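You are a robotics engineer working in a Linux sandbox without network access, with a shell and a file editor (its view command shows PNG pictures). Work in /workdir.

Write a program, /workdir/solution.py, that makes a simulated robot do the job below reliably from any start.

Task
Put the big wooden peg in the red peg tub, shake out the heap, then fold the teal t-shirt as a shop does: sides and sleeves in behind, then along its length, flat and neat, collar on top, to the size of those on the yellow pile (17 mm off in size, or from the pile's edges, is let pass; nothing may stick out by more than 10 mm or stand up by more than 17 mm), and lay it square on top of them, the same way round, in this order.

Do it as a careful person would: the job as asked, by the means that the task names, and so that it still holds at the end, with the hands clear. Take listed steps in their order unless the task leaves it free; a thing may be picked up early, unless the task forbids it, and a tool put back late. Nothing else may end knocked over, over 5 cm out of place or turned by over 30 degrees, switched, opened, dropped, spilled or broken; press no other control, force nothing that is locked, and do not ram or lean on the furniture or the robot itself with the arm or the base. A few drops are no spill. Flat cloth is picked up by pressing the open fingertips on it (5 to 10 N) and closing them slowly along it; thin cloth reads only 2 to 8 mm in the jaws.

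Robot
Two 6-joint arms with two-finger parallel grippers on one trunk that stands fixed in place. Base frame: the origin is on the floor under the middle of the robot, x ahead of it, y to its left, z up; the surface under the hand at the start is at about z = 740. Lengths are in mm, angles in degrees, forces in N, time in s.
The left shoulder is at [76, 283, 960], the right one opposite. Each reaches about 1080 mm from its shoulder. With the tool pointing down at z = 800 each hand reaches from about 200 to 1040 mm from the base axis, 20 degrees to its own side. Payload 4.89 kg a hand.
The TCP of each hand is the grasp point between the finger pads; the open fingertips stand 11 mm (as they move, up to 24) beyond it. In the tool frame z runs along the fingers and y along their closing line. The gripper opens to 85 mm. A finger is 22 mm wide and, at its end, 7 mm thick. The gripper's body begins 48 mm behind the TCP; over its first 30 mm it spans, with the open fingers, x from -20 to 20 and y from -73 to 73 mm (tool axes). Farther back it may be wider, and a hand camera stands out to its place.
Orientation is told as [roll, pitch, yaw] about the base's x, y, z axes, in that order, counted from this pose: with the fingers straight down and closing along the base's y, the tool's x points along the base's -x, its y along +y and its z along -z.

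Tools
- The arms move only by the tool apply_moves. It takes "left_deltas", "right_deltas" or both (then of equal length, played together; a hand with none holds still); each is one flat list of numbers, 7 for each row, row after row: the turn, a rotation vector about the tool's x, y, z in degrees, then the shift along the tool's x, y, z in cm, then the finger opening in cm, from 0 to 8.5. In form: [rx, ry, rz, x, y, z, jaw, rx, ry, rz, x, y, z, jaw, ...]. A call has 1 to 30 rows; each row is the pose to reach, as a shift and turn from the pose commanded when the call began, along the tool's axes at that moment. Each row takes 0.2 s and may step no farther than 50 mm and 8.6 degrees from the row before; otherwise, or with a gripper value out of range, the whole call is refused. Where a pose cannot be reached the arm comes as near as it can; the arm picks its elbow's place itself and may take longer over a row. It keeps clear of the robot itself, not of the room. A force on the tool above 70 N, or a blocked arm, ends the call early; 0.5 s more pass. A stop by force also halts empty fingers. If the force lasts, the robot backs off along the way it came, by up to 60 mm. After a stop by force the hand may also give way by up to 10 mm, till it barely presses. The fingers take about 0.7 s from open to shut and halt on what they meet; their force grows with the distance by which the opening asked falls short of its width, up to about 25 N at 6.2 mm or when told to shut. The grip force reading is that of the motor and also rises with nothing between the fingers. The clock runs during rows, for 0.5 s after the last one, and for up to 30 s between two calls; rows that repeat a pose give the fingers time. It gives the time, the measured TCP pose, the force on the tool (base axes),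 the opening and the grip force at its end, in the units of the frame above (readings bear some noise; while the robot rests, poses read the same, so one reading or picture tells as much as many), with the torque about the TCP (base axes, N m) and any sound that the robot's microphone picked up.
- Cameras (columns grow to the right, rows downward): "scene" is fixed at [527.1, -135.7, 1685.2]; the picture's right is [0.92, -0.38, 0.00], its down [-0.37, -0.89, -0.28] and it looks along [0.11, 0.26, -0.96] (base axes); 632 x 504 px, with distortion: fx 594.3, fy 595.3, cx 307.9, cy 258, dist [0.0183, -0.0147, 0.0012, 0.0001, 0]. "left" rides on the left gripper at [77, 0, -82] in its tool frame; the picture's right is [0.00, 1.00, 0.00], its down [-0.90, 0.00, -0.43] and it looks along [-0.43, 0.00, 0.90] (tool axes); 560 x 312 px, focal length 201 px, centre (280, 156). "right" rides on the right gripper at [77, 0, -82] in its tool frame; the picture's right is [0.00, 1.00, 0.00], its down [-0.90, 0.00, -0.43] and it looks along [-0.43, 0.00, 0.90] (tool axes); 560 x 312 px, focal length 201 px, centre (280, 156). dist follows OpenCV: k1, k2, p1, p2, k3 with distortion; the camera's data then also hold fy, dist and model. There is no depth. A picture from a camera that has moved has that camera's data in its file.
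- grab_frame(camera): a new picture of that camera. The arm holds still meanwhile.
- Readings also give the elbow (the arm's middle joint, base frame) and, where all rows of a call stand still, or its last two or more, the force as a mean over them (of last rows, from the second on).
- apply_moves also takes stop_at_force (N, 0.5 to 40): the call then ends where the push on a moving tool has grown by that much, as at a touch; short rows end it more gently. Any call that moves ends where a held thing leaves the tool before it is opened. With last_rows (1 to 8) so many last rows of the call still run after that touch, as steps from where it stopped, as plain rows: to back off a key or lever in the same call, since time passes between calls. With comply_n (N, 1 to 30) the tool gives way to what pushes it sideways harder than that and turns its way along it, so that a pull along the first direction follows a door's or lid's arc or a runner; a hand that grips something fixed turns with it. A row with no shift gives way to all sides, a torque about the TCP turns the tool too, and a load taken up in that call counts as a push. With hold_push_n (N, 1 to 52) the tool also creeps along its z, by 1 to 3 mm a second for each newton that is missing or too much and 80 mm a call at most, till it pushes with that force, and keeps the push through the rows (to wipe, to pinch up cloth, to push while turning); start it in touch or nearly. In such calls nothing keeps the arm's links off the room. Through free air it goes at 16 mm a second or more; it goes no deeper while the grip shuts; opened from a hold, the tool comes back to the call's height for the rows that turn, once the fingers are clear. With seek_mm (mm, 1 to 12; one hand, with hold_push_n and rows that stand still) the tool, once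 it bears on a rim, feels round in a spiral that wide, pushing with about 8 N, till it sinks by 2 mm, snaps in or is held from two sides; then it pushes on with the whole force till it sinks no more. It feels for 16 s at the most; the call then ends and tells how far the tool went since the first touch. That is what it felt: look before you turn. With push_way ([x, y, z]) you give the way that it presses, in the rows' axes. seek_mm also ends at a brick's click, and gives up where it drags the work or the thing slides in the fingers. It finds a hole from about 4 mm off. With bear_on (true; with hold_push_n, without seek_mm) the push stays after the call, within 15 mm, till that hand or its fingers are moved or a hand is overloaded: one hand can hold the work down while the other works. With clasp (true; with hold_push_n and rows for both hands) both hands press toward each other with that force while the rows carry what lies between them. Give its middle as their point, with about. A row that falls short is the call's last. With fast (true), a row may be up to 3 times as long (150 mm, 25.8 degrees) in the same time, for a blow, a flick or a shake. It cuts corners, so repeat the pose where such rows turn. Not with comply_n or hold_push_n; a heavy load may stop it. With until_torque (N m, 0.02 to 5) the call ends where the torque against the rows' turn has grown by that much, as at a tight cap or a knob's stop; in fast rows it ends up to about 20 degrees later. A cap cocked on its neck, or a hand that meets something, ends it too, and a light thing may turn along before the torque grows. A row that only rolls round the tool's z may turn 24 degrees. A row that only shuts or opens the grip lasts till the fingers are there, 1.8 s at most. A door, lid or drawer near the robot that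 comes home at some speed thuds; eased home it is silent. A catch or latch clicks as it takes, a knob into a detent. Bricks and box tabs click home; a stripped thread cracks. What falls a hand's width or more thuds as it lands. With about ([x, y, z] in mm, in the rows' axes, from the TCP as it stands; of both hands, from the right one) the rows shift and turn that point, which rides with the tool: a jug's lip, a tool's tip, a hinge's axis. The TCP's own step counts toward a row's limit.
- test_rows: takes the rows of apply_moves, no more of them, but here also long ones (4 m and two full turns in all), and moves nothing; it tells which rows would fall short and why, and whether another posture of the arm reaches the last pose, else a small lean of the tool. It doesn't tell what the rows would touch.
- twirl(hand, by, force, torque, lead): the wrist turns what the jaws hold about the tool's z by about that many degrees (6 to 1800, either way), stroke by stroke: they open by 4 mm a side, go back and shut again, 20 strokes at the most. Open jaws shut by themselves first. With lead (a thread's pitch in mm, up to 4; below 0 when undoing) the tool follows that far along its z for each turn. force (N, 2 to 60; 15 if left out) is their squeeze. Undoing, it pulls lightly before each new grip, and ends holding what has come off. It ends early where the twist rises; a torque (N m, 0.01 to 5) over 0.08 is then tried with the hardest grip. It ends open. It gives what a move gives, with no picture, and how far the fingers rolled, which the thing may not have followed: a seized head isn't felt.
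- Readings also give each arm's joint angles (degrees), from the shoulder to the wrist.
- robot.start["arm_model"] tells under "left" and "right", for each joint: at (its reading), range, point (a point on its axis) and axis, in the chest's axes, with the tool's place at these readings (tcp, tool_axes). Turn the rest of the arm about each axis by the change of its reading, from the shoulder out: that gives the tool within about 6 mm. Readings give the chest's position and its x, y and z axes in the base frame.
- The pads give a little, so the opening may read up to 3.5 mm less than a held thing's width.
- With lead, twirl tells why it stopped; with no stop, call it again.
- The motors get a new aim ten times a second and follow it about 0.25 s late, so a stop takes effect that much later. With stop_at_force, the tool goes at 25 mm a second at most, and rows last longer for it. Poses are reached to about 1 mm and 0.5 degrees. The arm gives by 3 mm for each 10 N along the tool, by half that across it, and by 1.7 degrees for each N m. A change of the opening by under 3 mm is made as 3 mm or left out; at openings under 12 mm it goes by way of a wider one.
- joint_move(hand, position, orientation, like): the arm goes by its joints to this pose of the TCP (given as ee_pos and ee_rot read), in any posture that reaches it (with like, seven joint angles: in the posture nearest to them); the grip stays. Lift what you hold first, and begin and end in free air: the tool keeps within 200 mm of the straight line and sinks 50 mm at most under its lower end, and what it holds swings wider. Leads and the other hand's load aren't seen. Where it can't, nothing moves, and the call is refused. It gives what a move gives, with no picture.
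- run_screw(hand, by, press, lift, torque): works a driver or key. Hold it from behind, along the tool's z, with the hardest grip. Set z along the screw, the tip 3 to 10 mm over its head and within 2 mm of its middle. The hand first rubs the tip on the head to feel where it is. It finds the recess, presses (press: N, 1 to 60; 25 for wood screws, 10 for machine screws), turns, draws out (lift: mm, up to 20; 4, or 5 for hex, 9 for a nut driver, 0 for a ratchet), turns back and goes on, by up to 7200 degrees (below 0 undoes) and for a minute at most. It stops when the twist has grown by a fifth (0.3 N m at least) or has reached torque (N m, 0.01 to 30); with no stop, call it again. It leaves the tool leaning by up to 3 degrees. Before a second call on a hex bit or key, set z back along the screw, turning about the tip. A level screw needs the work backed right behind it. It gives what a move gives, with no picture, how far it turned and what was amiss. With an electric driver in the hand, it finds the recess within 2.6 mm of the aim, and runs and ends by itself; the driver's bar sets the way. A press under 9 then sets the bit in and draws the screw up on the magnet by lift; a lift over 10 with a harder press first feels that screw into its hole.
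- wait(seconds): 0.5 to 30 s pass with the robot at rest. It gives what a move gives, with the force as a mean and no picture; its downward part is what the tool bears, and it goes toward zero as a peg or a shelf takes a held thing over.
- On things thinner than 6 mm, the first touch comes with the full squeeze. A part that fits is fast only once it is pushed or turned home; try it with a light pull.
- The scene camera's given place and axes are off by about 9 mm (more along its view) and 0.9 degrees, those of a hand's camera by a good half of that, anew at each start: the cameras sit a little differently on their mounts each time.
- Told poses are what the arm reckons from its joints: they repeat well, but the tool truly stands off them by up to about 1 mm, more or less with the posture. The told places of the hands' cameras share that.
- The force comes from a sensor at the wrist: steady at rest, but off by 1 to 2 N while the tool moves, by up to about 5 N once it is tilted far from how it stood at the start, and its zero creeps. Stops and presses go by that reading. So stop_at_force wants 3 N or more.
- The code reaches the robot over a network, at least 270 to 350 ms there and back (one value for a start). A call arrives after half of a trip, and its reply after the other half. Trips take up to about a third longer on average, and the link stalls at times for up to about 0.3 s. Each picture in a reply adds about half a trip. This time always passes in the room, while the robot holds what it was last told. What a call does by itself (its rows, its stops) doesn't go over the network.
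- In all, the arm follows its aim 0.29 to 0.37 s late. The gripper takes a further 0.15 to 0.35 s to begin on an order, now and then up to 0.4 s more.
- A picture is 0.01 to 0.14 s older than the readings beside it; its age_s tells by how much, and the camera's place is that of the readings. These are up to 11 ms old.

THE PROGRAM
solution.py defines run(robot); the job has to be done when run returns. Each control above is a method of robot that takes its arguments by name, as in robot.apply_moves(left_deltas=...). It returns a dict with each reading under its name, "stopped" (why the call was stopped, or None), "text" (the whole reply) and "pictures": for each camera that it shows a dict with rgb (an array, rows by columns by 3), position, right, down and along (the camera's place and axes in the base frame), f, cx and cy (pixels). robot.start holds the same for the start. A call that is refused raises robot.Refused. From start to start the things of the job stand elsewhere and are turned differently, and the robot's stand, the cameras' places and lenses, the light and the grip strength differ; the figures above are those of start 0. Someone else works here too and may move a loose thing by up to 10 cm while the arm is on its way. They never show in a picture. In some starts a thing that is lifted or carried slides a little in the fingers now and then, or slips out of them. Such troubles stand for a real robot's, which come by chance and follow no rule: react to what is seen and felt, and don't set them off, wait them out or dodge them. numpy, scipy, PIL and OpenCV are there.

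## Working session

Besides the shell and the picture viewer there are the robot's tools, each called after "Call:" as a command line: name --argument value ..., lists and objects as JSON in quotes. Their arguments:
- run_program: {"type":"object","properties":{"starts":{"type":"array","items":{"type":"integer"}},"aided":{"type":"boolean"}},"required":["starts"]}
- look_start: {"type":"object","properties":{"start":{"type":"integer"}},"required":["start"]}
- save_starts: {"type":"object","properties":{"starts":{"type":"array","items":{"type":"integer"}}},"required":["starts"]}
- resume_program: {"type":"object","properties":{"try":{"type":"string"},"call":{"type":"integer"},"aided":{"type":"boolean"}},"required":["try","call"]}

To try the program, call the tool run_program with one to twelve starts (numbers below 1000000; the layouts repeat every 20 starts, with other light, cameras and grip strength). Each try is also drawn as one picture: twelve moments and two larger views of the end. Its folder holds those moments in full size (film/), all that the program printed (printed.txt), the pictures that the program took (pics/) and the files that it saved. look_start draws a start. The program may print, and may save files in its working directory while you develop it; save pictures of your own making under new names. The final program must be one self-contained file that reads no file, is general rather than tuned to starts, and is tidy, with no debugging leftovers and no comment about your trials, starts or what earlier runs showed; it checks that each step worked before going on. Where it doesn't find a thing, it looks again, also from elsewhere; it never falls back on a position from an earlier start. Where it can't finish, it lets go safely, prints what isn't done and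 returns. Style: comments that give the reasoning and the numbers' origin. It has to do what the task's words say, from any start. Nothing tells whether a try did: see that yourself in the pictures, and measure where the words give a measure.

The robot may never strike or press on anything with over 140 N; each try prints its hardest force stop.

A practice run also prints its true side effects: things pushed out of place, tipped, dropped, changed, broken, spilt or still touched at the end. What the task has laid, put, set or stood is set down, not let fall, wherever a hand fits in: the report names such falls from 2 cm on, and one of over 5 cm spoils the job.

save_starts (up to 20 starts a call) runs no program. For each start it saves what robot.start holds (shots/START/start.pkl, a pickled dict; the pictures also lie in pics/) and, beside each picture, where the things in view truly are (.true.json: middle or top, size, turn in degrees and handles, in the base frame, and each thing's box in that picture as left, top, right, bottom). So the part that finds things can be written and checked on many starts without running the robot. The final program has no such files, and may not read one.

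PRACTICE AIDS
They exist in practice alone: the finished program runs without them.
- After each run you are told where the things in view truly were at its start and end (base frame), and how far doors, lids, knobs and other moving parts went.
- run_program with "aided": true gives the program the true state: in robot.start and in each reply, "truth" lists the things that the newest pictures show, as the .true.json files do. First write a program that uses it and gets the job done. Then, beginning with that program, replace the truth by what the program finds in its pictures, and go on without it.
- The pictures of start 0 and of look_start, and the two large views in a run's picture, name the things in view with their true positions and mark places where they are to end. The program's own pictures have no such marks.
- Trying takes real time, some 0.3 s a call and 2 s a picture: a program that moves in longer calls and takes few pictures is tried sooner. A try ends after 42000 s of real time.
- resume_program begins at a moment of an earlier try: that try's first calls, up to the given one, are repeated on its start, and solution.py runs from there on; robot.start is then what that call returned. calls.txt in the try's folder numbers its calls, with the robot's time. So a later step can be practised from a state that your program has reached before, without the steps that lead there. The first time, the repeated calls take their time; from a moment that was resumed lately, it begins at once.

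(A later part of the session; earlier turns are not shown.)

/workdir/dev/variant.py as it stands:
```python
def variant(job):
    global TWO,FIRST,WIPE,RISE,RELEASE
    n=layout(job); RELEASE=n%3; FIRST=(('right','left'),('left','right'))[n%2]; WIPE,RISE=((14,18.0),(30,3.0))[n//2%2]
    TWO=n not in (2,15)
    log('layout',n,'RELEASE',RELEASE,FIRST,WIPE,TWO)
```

View /workdir/v/a.png

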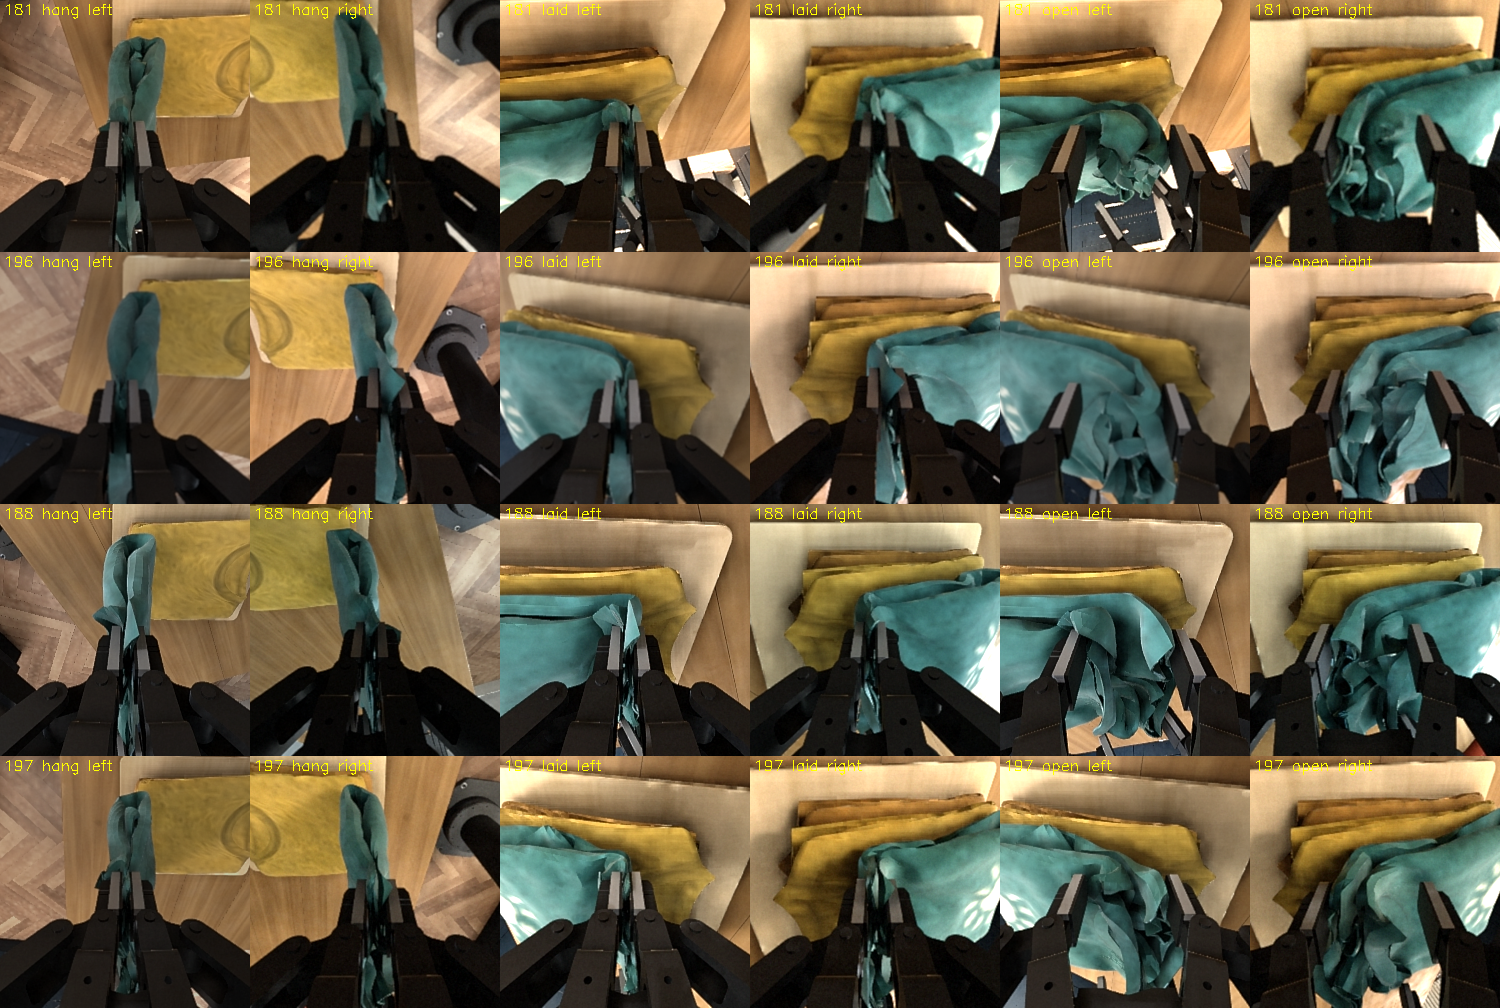

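```bash
cd /workdir; ls; ls dev; wc -l dev/*.py; cat dev/build.sh
```

```text
dev
pics
runs
shots
solution.py
start0
v
a.py
asheet.py
base.py
build.sh
camera.py
cloth.py
core.py
devtools.py
dry.py
dry5.py
dry6.py
e1.py
e2.py
e3.py
e5.py
e6.py
e7.py
fake.py
find.py
hm.py
hs.py
job.py
job_015.txt
known.py
lg.sh
lib0.py
maps.py
montage.py
off.py
sheet.py
t_bias.py
t_cal.py
t_cloth.py
t_col.py
t_find.py
t_heap.py
t_ik.py
t_reach.py
t_room.py
t_st.py
t_sun.py
t_tub.py
t_two.py
variant.py
    22 dev/a.py
     6 dev/asheet.py
   107 dev/base.py
   137 dev/camera.py
   121 dev/cloth.py
   297 dev/core.py
    57 dev/devtools.py
   120 dev/dry.py
    15 dev/dry5.py
    17 dev/dry6.py
    27 dev/e1.py
    51 dev/e2.py
    54 dev/e3.py
   136 dev/e5.py
   166 dev/e6.py
    34 dev/e7.py
    34 dev/fake.py
   155 dev/find.py
    31 dev/hm.py
    25 dev/hs.py
   662 dev/job.py
     3 dev/known.py
    52 dev/lib0.py
    19 dev/maps.py
    22 dev/montage.py
    31 dev/off.py
     3 dev/sheet.py
    13 dev/t_bias.py
     9 dev/t_cal.py
    21 dev/t_cloth.py
    10 dev/t_col.py
    25 dev/t_find.py
    14 dev/t_heap.py
    17 dev/t_ik.py
    15 dev/t_reach.py
    20 dev/t_room.py
     7 dev/t_st.py
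    16 dev/t_sun.py
    22 dev/t_tub.py
    13 dev/t_two.py
     5 dev/variant.py
  2611 total
#!/bin/bash
cd /workdir; cat dev/core.py dev/camera.py dev/find.py dev/cloth.py dev/job.py dev/devtools.py dev/variant.py > solution.py
```

```bash
cd /workdir; cat dev/job.py | head -520
```

```text
# ---------------------------------------------------------------- the job

@dataclass(frozen=True)
class Grip:
    """Where cloth is pinched: the inner finger stays at spot, the outer one comes in from outward."""
    spot: np.ndarray
    outward: np.ndarray
    jaw: float
    near: float                              # the yaw to keep near to
    turn: float = 0.0                        # how far the hand will turn with the cloth
    step: float = 0.0                        # how much higher the inner finger rests than the outer one


@dataclass(frozen=True)
class Span:
    """Both hands holding one edge of the cloth; facing is square to it, with the left hand on the left."""
    middle: np.ndarray
    facing: float
    half: float
    yaw: dict                                # of each hand, counted from facing

    @classmethod
    def of(cls, poses, facing=0.0):
        across = (poses["left"].tip - poses["right"].tip)[:2]
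        facing += wrap(bearing(across) - 90 - facing)
        return cls((poses["left"].tip + poses["right"].tip)[:2] / 2, facing, np.linalg.norm(across) / 2,
                   {hand: pose.yaw - facing for hand, pose in poses.items()})

    def poses(self, middle, z, facing=None, lean=0.0):
        facing = self.facing if facing is None else facing
        return keep_apart({hand: Pose(at(middle + left_of(heading(facing)) * SIDE[hand] * self.half, z),
                                      float(np.clip(facing + self.yaw[hand], -140, 140)), heading(facing) * lean, 0.0)
                           for hand in HANDS})


def arc(starts, ends):
    """Legs that take pinched cloth over to the end poses.

    An arc 0.7 as high as a half circle leaves the flap slack, so that the rest is not dragged.
    """
    ways = {hand: np.linalg.norm((end.tip - starts[hand].tip)[:2]) for hand, end in ends.items()}
    return [{hand: starts[hand].toward(end, t).but(
        tip=starts[hand].toward(end, (1 - math.cos(math.pi * t)) / 2).tip + vec(0, 0, 0.35 * ways[hand] * math.sin(math.pi * t)),
        jaw=0.0) for hand, end in ends.items()} for t in np.linspace(0, 1, 1 + max(7, round(max(ways.values()) / 20)))[1:]]


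# Poses of the left hand (x, y, height over the table, yaw, lean); the right hand mirrors them.
# The first four turn the cameras widely, which their calibration needs.
SURVEY = [(600, 330, 300, 80, (0, -10)), (560, 260, 360, 0, (-10, 0)),
          (620, 200, 210, -45, (-15, 10)), (620, 200, 320, -90, (0, 0))]
OTHER_VIEWS = [(560, 160, 380, 0, (-10, 0)), (520, 420, 300, 0, (-10, 0)), (760, 260, 380, 0, (5, 0))]
CLOTH_IN_JAWS = 0.4                          # cloth reads 1 to 8 mm, empty jaws 0


class Job:
    def __init__(self, robot):
        self.robot, self.arms = robot, Arms(robot)
        self.mount = {hand: np.zeros(6) for hand in HANDS}
        self.table = 740.0                   # as told; felt before it matters
        self.edge = self.tub = self.pile = self.peg = self.heap = self.bench = None

    # ------------------------------------------------------------ looking and feeling

    def picture(self, hand):
        data = self.robot.grab_frame(camera=hand)["pictures"][hand]
        keep(self, hand, data)  # DEV
        return Picture.of(data, self.arms.gap(hand)).corrected(self.mount[hand])

    def overview(self, x, y, height, yaw, lean):
        self.arms.travel({hand: Pose(vec(x, SIDE[hand] * y, self.table + height), SIDE[hand] * yaw,
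                                     vec(lean[0], SIDE[hand] * lean[1])) for hand in HANDS})
        return [self.picture(hand) for hand in HANDS]

    def search(self, name, find, pictures=()):
        """What find makes of the pictures, or else of new ones from elsewhere."""
        for view in (None, *OTHER_VIEWS):
            found = find(self.overview(*view) if view else pictures) if view or pictures else None
            if found is not None:
                return found
        raise Failed(f"the {name} is nowhere to be seen")

    def whole_table(self, height, step=3.0):
        return Grid(self.edge.place(300, 0), (290, 720), self.table + height, step, self.edge.axis)

    def aside(self, hand, spot):
        """Where a hand waits while the other one works at spot."""
        y = SIDE[hand] * max(SIDE[hand] * spot[1] + 400, 150)
        return Pose(vec(520, y, self.table + 230), float(np.clip(self.arms.pose[hand].yaw, -90, 90)))

    def look_down(self, hand, spot, height, yaw):
        """A picture from straight above spot. Leaning back by 12 degrees puts the fingers out of its way."""
        pose = Pose(np.zeros(3), yaw, -12 * heading(yaw))
        pose = pose.but(tip=at(spot, self.table + height) - pose.axes @ (CAMERA_ON_TOOL - vec(0, 0, TIP)))
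        self.arms.travel({hand: pose, OTHER[hand]: self.aside(OTHER[hand], spot)})
        return [self.picture(hand)]

    def feel_height(self, hand, spot, above):
        """The height of the surface at spot, felt with shut fingers from a height that is surely above it."""
        pose = Pose(at(spot, above), self.arms.pose[hand].yaw, jaw=0.0)
        self.arms.travel({hand: pose.shifted(0, 0, 50), OTHER[hand]: self.aside(OTHER[hand], spot)}, {hand: pose})
        self.arms.move({hand: pose.shifted(0, 0, -75)}, step=5, stop_at_force=4)
        touched, height = self.arms.reply["stopped"], self.arms.pose[hand].tip[2]
        self.arms.move({hand: pose.shifted(0, 0, 50)})
        if not touched:
            raise Failed("nothing is felt where a surface was seen")
        return height

    def survey(self):
        """Calibrates the hand cameras, finds all things and feels the table's and the pile's height."""
        shots = [(hand, Picture.of(self.robot.start["pictures"][hand], self.arms.gap(hand))) for hand in HANDS]
        for view in SURVEY:
            shots += zip(HANDS, self.overview(*view))
        self.mount = calibrate(shots, self.table)
        pictures = [picture.corrected(self.mount[hand]) for hand, picture in shots]
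        self.edge = find_front_edge(pictures, self.table)
        self.tub = self.search("tub", self.tub_in, pictures)
        self.pile = self.search("yellow pile", self.pile_in, pictures)
        self.peg = self.search("peg", self.peg_in, pictures)
        self.heap = self.search("teal shirt", self.shirt_in, pictures)
        spots = np.array([at(self.edge.place(u, v), 0) for u in range(50, 201, 25) for v in range(0, 351, 25)])
        room = np.min([box.distance(spots) for box in (self.tub, self.pile, self.peg, self.heap)], axis=0)
        self.table = self.feel_height("left", spots[np.argmax(room)], self.table + 35)
        # Folded cloth has hollows, so the higher of two places counts.
        self.pile = replace(self.pile, top=max(self.feel_height("right", self.pile.place(u, u), self.table + 80) for u in (-35, 35)))
        self.measure_pile()
        log("survey", self.table, self.edge, self.tub, self.pile, self.peg)  # DEV

    def tub_in(self, pictures):
        return find_box(pictures, self.whole_table(30), is_red, 4000)

    def pile_in(self, pictures):
        return find_box(pictures, self.whole_table(40), is_yellow, 15000)

    def shirt_in(self, pictures):
        return find_box(pictures, self.whole_table(20), is_teal, 8000)

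    def peg_in(self, pictures, near=None):
        grid = self.whole_table(PEG_HEIGHT, 2.0) if near is None else Grid(near, (170, 170), self.table + PEG_HEIGHT, 1.5)
        score, peg = find_peg(pictures, grid, range(0, 360, 6))
        return peg if score > 0.46 else None          # a peg scores 0.53 to 0.76, anything else under 0.39

    def measure_pile(self):
        """Looks closely at the top shirt of the pile; its outline is widest 10 mm under its top."""
        top = self.pile.top
        for _ in range(3):
            pictures = self.look_down("right", self.pile.centre, 360, wrist_yaw(bearing(self.pile.axis) + 90, 90))
            seen = find_box(pictures, Grid(self.pile.centre, (280, 280), top - 10, 1.0), is_yellow, 15000)
            seen = seen or self.search("yellow pile", self.pile_in)
            centred = np.linalg.norm(seen.centre - self.pile.centre) < 20
            self.pile = replace(seen, top=top)
            if centred:
                self.pile = collar_end(pictures, self.pile)
                return
        raise Failed("the yellow pile cannot be made out")

    # ------------------------------------------------------------ the peg

    def look_at_tub(self, hand):
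        """Measures the tub's rim, 40 mm high; tells whether something wooden lies in it."""
        for _ in range(3):
            yaw = wrist_yaw(bearing(self.tub.axis), self.arms.pose[hand].yaw)
            pictures = self.look_down(hand, self.tub.centre, 270, yaw)
            seen = find_box(pictures, Grid(self.tub.centre, (220, 220), self.table + 38, 1.0), is_red, 4000)
            seen = seen or self.search("tub", self.tub_in)
            centred = np.linalg.norm(seen.centre - self.tub.centre) < 20
            self.tub = replace(seen, top=self.table + 40)
            if centred:
                inside = Grid(seen.centre, (seen.length / 2 - 8, seen.width / 2 - 8), self.table + 25, 1.0, seen.axis)
                wood = largest_patch(is_wood(top_view(pictures, inside)[0])).sum()
                log("in tub", wood, self.tub)  # DEV
                return wood > PEG_LENGTH * PEG_WIDTH / 3
        raise Failed("the tub cannot be made out")

    def take_peg(self, hand):
        """Grips the peg across its middle; tells whether the hand has it."""
        yaw = wrist_yaw(bearing(self.peg.axis), self.arms.pose[hand].yaw)
        peg = self.peg_in(self.look_down(hand, self.peg.centre, 240, yaw), self.peg.centre)
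        self.peg = peg or self.search("peg", self.peg_in)
        if peg is None:
            return False
        # A last look from just above, for the peg may have been moved while the hand came.
        grip = Pose(at(peg.centre, self.table + 2), wrist_yaw(bearing(peg.axis), yaw), jaw=50.0)
        self.arms.move({hand: grip.shifted(0, 0, 55)})
        again = self.peg_in([self.picture(hand)], peg.centre)
        if again is None or np.linalg.norm(again.centre - peg.centre) > 8 or abs(again.axis @ peg.axis) < 0.98:
            self.peg = again or peg
            self.arms.move({hand: grip.shifted(0, 0, 130)})
            return False
        self.arms.move({hand: grip.shifted(0, 0, PEG_HEIGHT + 6)})
        self.arms.move({hand: grip}, step=6, stop_at_force=5)
        if self.arms.pose[hand].tip[2] < self.table + 7:
            self.arms.move({hand: grip.but(jaw=0.0)})
            if abs(self.arms.gap(hand) - PEG_WIDTH) < 6:
                return True
        self.arms.move({hand: grip.shifted(0, 0, 10)}, {hand: grip.shifted(0, 0, 130)})
        return False

    def set_peg_down(self, hand):
        """Carries the peg low over the rim and lowers it till it bears on the tub's floor."""
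        for _ in range(3):
            yaw = wrist_yaw(bearing(self.tub.axis), self.arms.pose[hand].yaw)
            here, over = self.arms.pose[hand], Pose(at(self.tub.centre, self.tub.top + 22), yaw, jaw=0.0)
            self.arms.move({hand: here.but(tip=at(here.tip, over.tip[2]))}, {hand: over})
            if self.arms.gap(hand) < 6:
                break
            self.arms.move({hand: over.but(tip=at(over.tip, self.table))}, step=6, stop_at_force=4)
            if self.arms.pose[hand].tip[2] < self.table + 25:
                break
            # Stopped on the rim: the tub is no longer where it was seen.
            self.arms.move({hand: over.shifted(*(55 * heading(yaw)), 70).but(lean=-12 * heading(yaw))})
            seen = find_box([self.picture(hand)], Grid(self.tub.centre, (220, 220), self.table + 38, 1.0), is_red, 4000)
            self.tub = replace(seen or self.tub, top=self.tub.top)
        else:
            raise Failed("the peg does not go into the tub")
        opened = self.arms.pose[hand].but(jaw=PEG_WIDTH + 12)
        self.arms.move({hand: opened})
        self.arms.move({hand: opened.but(tip=at(opened.tip, self.table + 130))})

    def peg_to_tub(self):
        hand = "left" if self.tub.centre[1] + self.peg.centre[1] > 0 else "right"
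        self.look_at_tub(hand)
        for _ in range(7):
            if any(self.take_peg(hand) for _ in range(3)):
                self.set_peg_down(hand)
                if self.look_at_tub(hand):
                    return
        raise Failed("the peg is not in the tub")

    # ------------------------------------------------------------ handling cloth

    @property
    def obstacles(self):
        """The tub, the pile and the board under it, which shows up to 32 mm all round and is 10 mm thick."""
        board = replace(self.pile, length=self.pile.length + 60, width=self.pile.width + 60, top=self.table + 10)
        return [self.tub, replace(self.pile, length=self.pile.length + 12, width=self.pile.width + 12), board]

    def choose_bench(self):
        """The frame in which the shirt is to lie, collar near: with room round its sleeves, and in reach."""
        outline = ((20, 140), (60, 200), (108, 235), (170, 195), (230, 165), (300, 165), (370, 165), (435, 165))
        spots = np.array([(u, share * v) for u, v in outline for share in np.linspace(-1, 1, 7)])
        best = (-np.inf, None)
        for u, v in product(range(16, 200, 10), range(-300, 301, 5)):
            bench = Box(self.edge.place(u, v), self.edge.axis)
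            points = np.c_[bench.place(spots[:, :1], spots[:, 1:]), np.full(len(spots), self.table + 5)]
            tub, pile, board = (box.distance(points).min() for box in self.obstacles)
            # Arms reach the hem well up to x = 890 and have room at the collar from x = 430 on.
            score = (min(tub - 15, pile - 15, board, 55) - 0.3 * max(bench.centre[0] + SHIRT_LENGTH - 890, 0)
                     - 0.1 * max(430 - bench.centre[0], 0) - 0.03 * abs(bench.centre[1]))
            best = max(best, (score, bench), key=lambda entry: entry[0])
        self.bench = best[1]
        log("bench", self.bench, best[0])  # DEV

    def look_at_shirt(self, spot, height=400, thick=6):
        """The shirt's outline, seen by both hands from its two sides. Thick is how high its edges are."""
        for attempt in range(4):
            spot = vec(np.clip(spot[0], 470, 780), np.clip(spot[1], -300, 300))
            self.arms.travel({hand: Pose(at(spot + vec(0, SIDE[hand] * 125), self.table + height - 106), -SIDE[hand] * 90)
                              for hand in HANDS})
            cloth = Cloth([self.picture(hand) for hand in HANDS], Grid(spot, (400, 340), self.table + thick / 2, 1.5))
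            show(self, cloth)  # DEV
            if cloth.area and cloth.whole:
                return cloth
            spot = cloth.middle if cloth.area else self.search("teal shirt", self.shirt_in).centre
            height = min(height + 70, 520)
        raise Failed("the shirt cannot be seen whole")

    def is_clear(self, hand, pose):
        """Whether the arm can take a pose and rise from it, with only the fingertips near the table."""
< truncated lines 271-278 >
...sing line.
        """
        options = []
        for turn, lean in product(turns, range(-44, 45, 4)):
            outward = heading(bearing(grip.outward) + turn)
            pose = Pose(at(grip.spot + outward * grip.jaw / 2, self.table + 2 + 11 * math.sin(math.radians(abs(lean)))),
                        wrist_yaw(bearing(outward) - 90, grip.near, grip.turn),
                        left_of(outward) * lean - outward * math.degrees(grip.step / (grip.jaw + 7)), grip.jaw)
            if self.is_clear(hand, pose):
                options.append((abs(lean) + 1.5 * abs(turn), pose, outward))
        return sorted(options, key=lambda option: option[0])

    def plan_pinch(self, grips, turns=(0, 10, -10, 20, -20, 30, -30, 45, -45)):
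        """The cheapest poses for the grips that keep the arms apart, as hand -> (pose, outward); or None."""
        choices = sorted(product(*(self.grip_poses(hand, grip, turns) for hand, grip in grips.items())),
                         key=lambda choice: sum(option[0] ** 2 for option in choice))
        for choice in choices[:400]:
            plan = {hand: option[1:] for hand, option in zip(grips, choice)}
            if len(plan) == 1 or arm_clearance({hand: pose for hand, (pose, _) in plan.items()}) > ARM_GAP:
                return plan
        return None

    def pinch(self, plan, above=70, clear_of=None):
        """Presses the open fingers on the cloth with 7 N and shuts them along it; tells whether all hands hold it.

        If only one hand pinches, the other waits clear of the place where it will go.
        """
        if plan is None:
            raise Mishap("the hands cannot get at the cloth")
        poses = {hand: pose for hand, (pose, _) in plan.items()}
        idle = {hand: self.aside(hand, clear_of) for hand in HANDS if hand not in plan}
        # Where one arm passes over the other, it has to come down later.
        hovers = [{hand: within_reach(hand, pose.shifted(0, 0, above + extra)) for (hand, pose), extra in zip(poses.items(), extras)}
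                  for extras in ((0, 0), (50, -25), (-25, 50))]
        hover = max(hovers, key=lambda hover: min(arm_clearance({**idle, **hover}), ARM_GAP))
        self.arms.travel({**idle, **hover}, {hand: pose.shifted(0, 0, 6) for hand, pose in poses.items()})
        if all(np.linalg.norm(self.arms.pose[hand].tip - pose.tip) < 16 for hand, pose in poses.items()):
            rows = {}
            for hand, (pose, outward) in plan.items():
                jaws = [pose.jaw] * 2 + list(np.arange(pose.jaw - 8, 11, -8)) + [0.0] * 2
                rows[hand] = [pose.but(tip=pose.tip - at(outward * (pose.jaw - max(jaw, 4)) / 2, 0), jaw=jaw) for jaw in jaws]
            self.arms.play(rows, hold_push_n=7)
            say(self, "pinched")  # DEV
            if all(CLOTH_IN_JAWS < self.arms.gap(hand) < 16 for hand in plan):
                return True
        self.let_go(plan, vec(0, 0))
        return False

    def carry(self, *legs, **options):
        """Moves with cloth in the hands, and checks that it stays there."""
        self.arms.move(*legs, **options)
        say(self, "carried")  # DEV
        for hand, goal in legs[-1].items():
            if self.arms.gap(hand) < CLOTH_IN_JAWS:
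                raise Mishap("the cloth slipped out of a hand")
            if not options.get("stop_at_force") and np.linalg.norm(self.arms.pose[hand].tip - goal.tip) > 35:
                raise Mishap("an arm was held up")

    def let_go(self, hands, wipe, jaw=30.0, rise=3.0):
        """Opens the fingers a little, strokes the end that they held flat along wipe, and lifts them."""
        opened = {hand: self.arms.pose[hand].but(jaw=jaw) for hand in hands}
        self.arms.move(opened)
        legs = [{hand: pose.shifted(*(share * wipe), height) for hand, pose in opened.items()}
                for share, height in ((1, rise), (1.3, 45), (1.3, 90))]
        self.arms.move(*(map(keep_apart, legs) if len(opened) == 2 else legs), step=23)

    def stretch(self, facing, most, step):
        """Draws the hands apart till the edge between them is taut, and eases it again."""
        span, poses = Span.of(self.arms.pose, facing), dict(self.arms.pose)
        across = left_of(heading(span.facing))
        self.carry({hand: pose.shifted(*(across * SIDE[hand] * max(most / 2 - span.half, 1)), 0) for hand, pose in poses.items()},
                   step=step, stop_at_force=4)
        span = Span.of(self.arms.pose, facing)
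        log("taut at", round(2 * span.half))  # DEV
        return replace(span, half=span.half - step)

    def shake(self, span, middle, low, high):
        """Shakes the hanging shirt twice, up and down; each turning point is given twice, as fast rows cut corners."""
        down, up = (span.poses(middle, self.table + height) for height in (low, high))
        self.carry(down, up, up, down, down, up, up, down, down, step=140, turn=24, fast=True)

    def put_down(self):
        """Lays whatever cloth the hands still hold on the table, and frees them."""
        holding = [hand for hand in HANDS if self.arms.pose[hand].jaw == 0 and self.arms.gap(hand) > CLOTH_IN_JAWS]
        if holding and max(self.arms.pose[hand].tip[2] for hand in holding) > self.table + 110:
            height = max(self.arms.pose[hand].tip[2] for hand in holding)
            for u, z in ((60, max(height, self.table + 200)), (330, self.table + 20)):
                spot = self.bench.place(u, 0)
                if len(holding) == 2:
                    self.arms.move(Span.of(self.arms.pose).poses(spot, z, 0.0))
                else:
                    hand, = holding
                    self.arms.travel({hand: Pose(at(spot, z), self.arms.pose[hand].yaw, jaw=0.0),
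                                      OTHER[hand]: self.aside(OTHER[hand], spot)})
        low = [hand for hand in HANDS if self.arms.pose[hand].tip[2] < self.table + 140]
        if low:
            self.let_go(low, vec(0, 0))

    # ------------------------------------------------------------ shaking out

    def spread_by_corners(self, pairs, skip):
        """Shakes the shirt by two far corners, the sleeves if it can, and lays it out from right to left.

        That bares the hem. Lying crosswise, it then needs just a quarter turn, whichever face is up.
        """
        plans = []
        for pair in pairs:
            left, right = sorted(pair, key=lambda corner: -corner[0] @ heading(70))
            turn = wrap(-bearing(left[0] - right[0]))
            plan = self.plan_pinch({hand: Grip(place - 21 * outward, outward, 34, -SIDE[hand] * 45, turn)
                                    for hand, (place, outward, _) in zip(HANDS, (left, right))},
                                   turns=(0, 20, -20, 45, -45))
            plans += [plan] if plan else []
            if len(plans) > skip:
                break
        if not self.pinch(plans[-1] if plans else None, above=140):
            return
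        span = Span.of(self.arms.pose, -45.0)
        # The hem, 330 mm under the sleeves, is to land wholly on the table and within 1000 mm of the left shoulder.
        x = max(self.edge.centre[0] + 170, 640)
        landing = vec(x, max(self.bench.centre[1] - 160, SHOULDER[1] - math.sqrt(1000 ** 2 - (x + SLEEVE_SPAN / 2 - SHOULDER[0]) ** 2)))
        aloft = vec(630, landing[1])
        self.carry({hand: pose.shifted(0, 0, 130) for hand, pose in self.arms.pose.items()},
                   *[span.poses(span.middle + share * (aloft - span.middle), self.table + 180 + 200 * share,
                                span.facing + share * (-90 - span.facing)) for share in (0.33, 0.67, 1.0)])
        span = self.stretch(-90.0, SLEEVE_SPAN + 30, 5.0)
        self.shake(span, aloft, 370, 480)
        self.carry(*[span.poses(landing + vec(0, y), self.table + height)
                     for y, height in ((0, 360), (0, 310), (90, 213), (190, 117), (290, 20))])
        self.let_go(HANDS, vec(0, 0), jaw=50.0)

    def plan_hem(self, hem, face_up):
        """A pinch at both ends of the hem, if the wrists can turn the shirt's face away from the robot from there."""
        facing = bearing(hem.axis if face_up else -hem.axis)
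        across = left_of(heading(facing))
        grips = {hand: Grip(hem.centre + across * SIDE[hand] * (hem.width / 2 - 15) + 20 * hem.axis, -hem.axis, 32,
                            facing - SIDE[hand] * 90, -facing) for hand in HANDS}
        return self.plan_pinch(grips) if abs(facing) < 125 else None

    def spread_by_hem(self, plan, hem, face_up):
        """Shakes the shirt by its hem and draws it up over the table's edge, which smooths it: face down, collar near."""
        if not self.pinch(plan):
            return
        span = Span.of(self.arms.pose, bearing(hem.axis if face_up else -hem.axis))
        square, middle = bearing(self.bench.axis), self.edge.local(self.bench.centre)[1]
        place = lambda u: self.edge.place(u, middle)
        lifted = hem.place(90, 0)
        brush = not face_up
        self.carry(span.poses(lifted, self.table + 190),
                   *[span.poses(lifted + share * (place(200 if brush else 20) - lifted), self.table + 380 + 85 * share,
                                span.facing + share * (square - span.facing)) for share in np.linspace(0, 1, 5)])
        span = self.stretch(square, BODY_WIDTH + 10, 2.5)
        if brush:
            self.carry(*[span.poses(place(u), self.table + height, square)
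                         for u, height in ((200, 400), (90, 250), (-50, 190), (-50, 300), (10, 460))])
        self.shake(span, place(10), 460, 550)
        # The collar's tips trail the fingers by 402 mm.
        end = self.edge.local(self.bench.centre)[0] + 402
        self.carry(*[span.poses(place(u), self.table + height, square)
                     for u, height in ((-60, 460), (-60, 140), (40, 60), (end - 60, 35), (end, 10))])
        self.let_go(HANDS, 35 * self.bench.axis, rise=0.0)

    def shake_out(self, spot):
        """Shakes the shirt till it lies flat and face down on the bench; gives its outline and frame."""
        blind, to_collar = 0, vec(0, 0)
        for _ in range(ROUNDS):
            stage(self, "spread")  # DEV
            cloth = self.look_at_shirt(spot)
            hem = cloth.hem(to_collar)
            shirt = hem and cloth.flat_shirt(hem)
            if shirt and shirt.axis @ self.bench.axis > 0.97 and np.linalg.norm(shirt.centre - self.bench.centre) < 70:
                return cloth, shirt
            log("hem", hem, "print", cloth.print_area)  # DEV
            plan = hem and self.plan_hem(hem, cloth.face_up)
            try:
                if plan:
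                    self.spread_by_hem(plan, hem, cloth.face_up)
                    to_collar = -self.bench.axis
                else:
                    self.spread_by_corners(cloth.corner_pairs(hem), blind % 3)
                    blind, to_collar = blind + 1, vec(0, 1)
            except Mishap as mishap:
                log("MISHAP", mishap)  # DEV
                self.put_down()
            spot = self.bench.place(200, 0)
        raise Failed("the shirt does not come to lie flat")

    # ------------------------------------------------------------ folding

    def plan_fold(self, plan, goals, lean):
        """End poses for a pinch, as (cost, poses), that keep the arms apart all the way; or None.

        The hands roll over by as much of lean as they can, and tip square to it to get out of each other's way.
        """
        starts = {hand: pose for hand, (pose, _) in plan.items()}
        across = left_of(unit(lean))
        tips = [[(tip ** 2 + (tip - pose.lean @ across) ** 2, tip) for tip in range(-42, 43, 6)] for pose in starts.values()]
        options = [(sum(cost for cost, _ in choice) + 4000 * (1 - share), share, [tip for _, tip in choice])
                   for share in (1.0, 0.65, 0.3) for choice in product(*tips)]
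        for cost, share, leans in sorted(options):
            ends = {hand: starts[hand].but(tip=goals[hand], lean=share * lean + tip * across) for hand, tip in zip(starts, leans)}
            if (arm_clearance(ends) > ARM_GAP and all(self.is_clear(hand, pose) for hand, pose in ends.items())
                    and all(arm_clearance(leg) > ARM_GAP - 4 for leg in arc(starts, ends)[1:-1:2])):
                return cost, ends
        return None

    def side_spot(self, cloth, shirt, side, start, end):
        """Where to pinch the outermost cloth between two values of u, as (u, distance from the middle line)."""
        v = cloth.edge(shirt, side, start, end)[1] - 24
        along = np.arange(start, end + 1, 2.0)
        return np.mean(along[cloth.covers(shirt.place(along[:, None], side * v))]), v

    def fold_side(self, cloth, shirt, side, half):
        """Folds a side in with both hands, at the sleeve and near the hem, so that it turns over in one piece."""
        outward = side * left_of(shirt.axis)
        sleeve = self.side_spot(cloth, shirt, side, 45, 185)
        best = (np.inf, None, None)
        for far, u in product(HANDS, (LOWER, LOWER - 30)):
            spots = {far: self.side_spot(cloth, shirt, side, u - 10, u + 10), OTHER[far]: sleeve}
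            plan = self.plan_pinch({hand: Grip(shirt.place(u, side * v), outward, 36, 0.0) for hand, (u, v) in spots.items()})
            goals = {hand: at(shirt.place(u, side * (2 * half - v)), self.table + (16 if hand == far else 22))
                     for hand, (u, v) in spots.items()}
            fold = plan and self.plan_fold(plan, goals, 30 * outward)
            if fold:
                cost = fold[0] + 30 * (LOWER - u) + sum(pose.lean @ pose.lean + 2 * (bearing(way) - bearing(outward)) ** 2
                                                        for pose, way in plan.values())
                best = min(best, (cost, plan, fold[1]), key=lambda entry: entry[0])
        _, plan, ends = best
        log("fold side", side, np.round(best[0]), np.round(sleeve), plan and [(np.round(p.tip), round(p.yaw), np.round(p.lean), np.round(ends[h].lean)) for h, (p, _) in plan.items()])  # DEV
        if plan and self.pinch(plan):
            self.carry(*arc(self.arms.pose, ends))
            self.let_go(HANDS, -WIPE * outward, jaw=26.0, rise=RISE)

    def fold_in(self, cloth, shirt, hand, start, end, half):
        """Folds the outermost cloth between two values of u in with one hand, about a line that far from the middle."""
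        side = SIDE[hand]
        outward = side * left_of(shirt.axis)
        u, v = self.side_spot(cloth, shirt, side, start, end)
        plan = self.plan_pinch({hand: Grip(shirt.place(u, side * v), outward, 36, 0.0)},
                               turns=(0, 15, -15, 30, -30, 50, -50, 80, -80))
        if self.pinch(plan, clear_of=shirt.centre):
            log("fold in", hand, round(u), round(v), round(2 * half - v))  # DEV
            goal = at(shirt.place(u, side * (2 * half - v)), self.table + (16 if u > 200 else 22))
```

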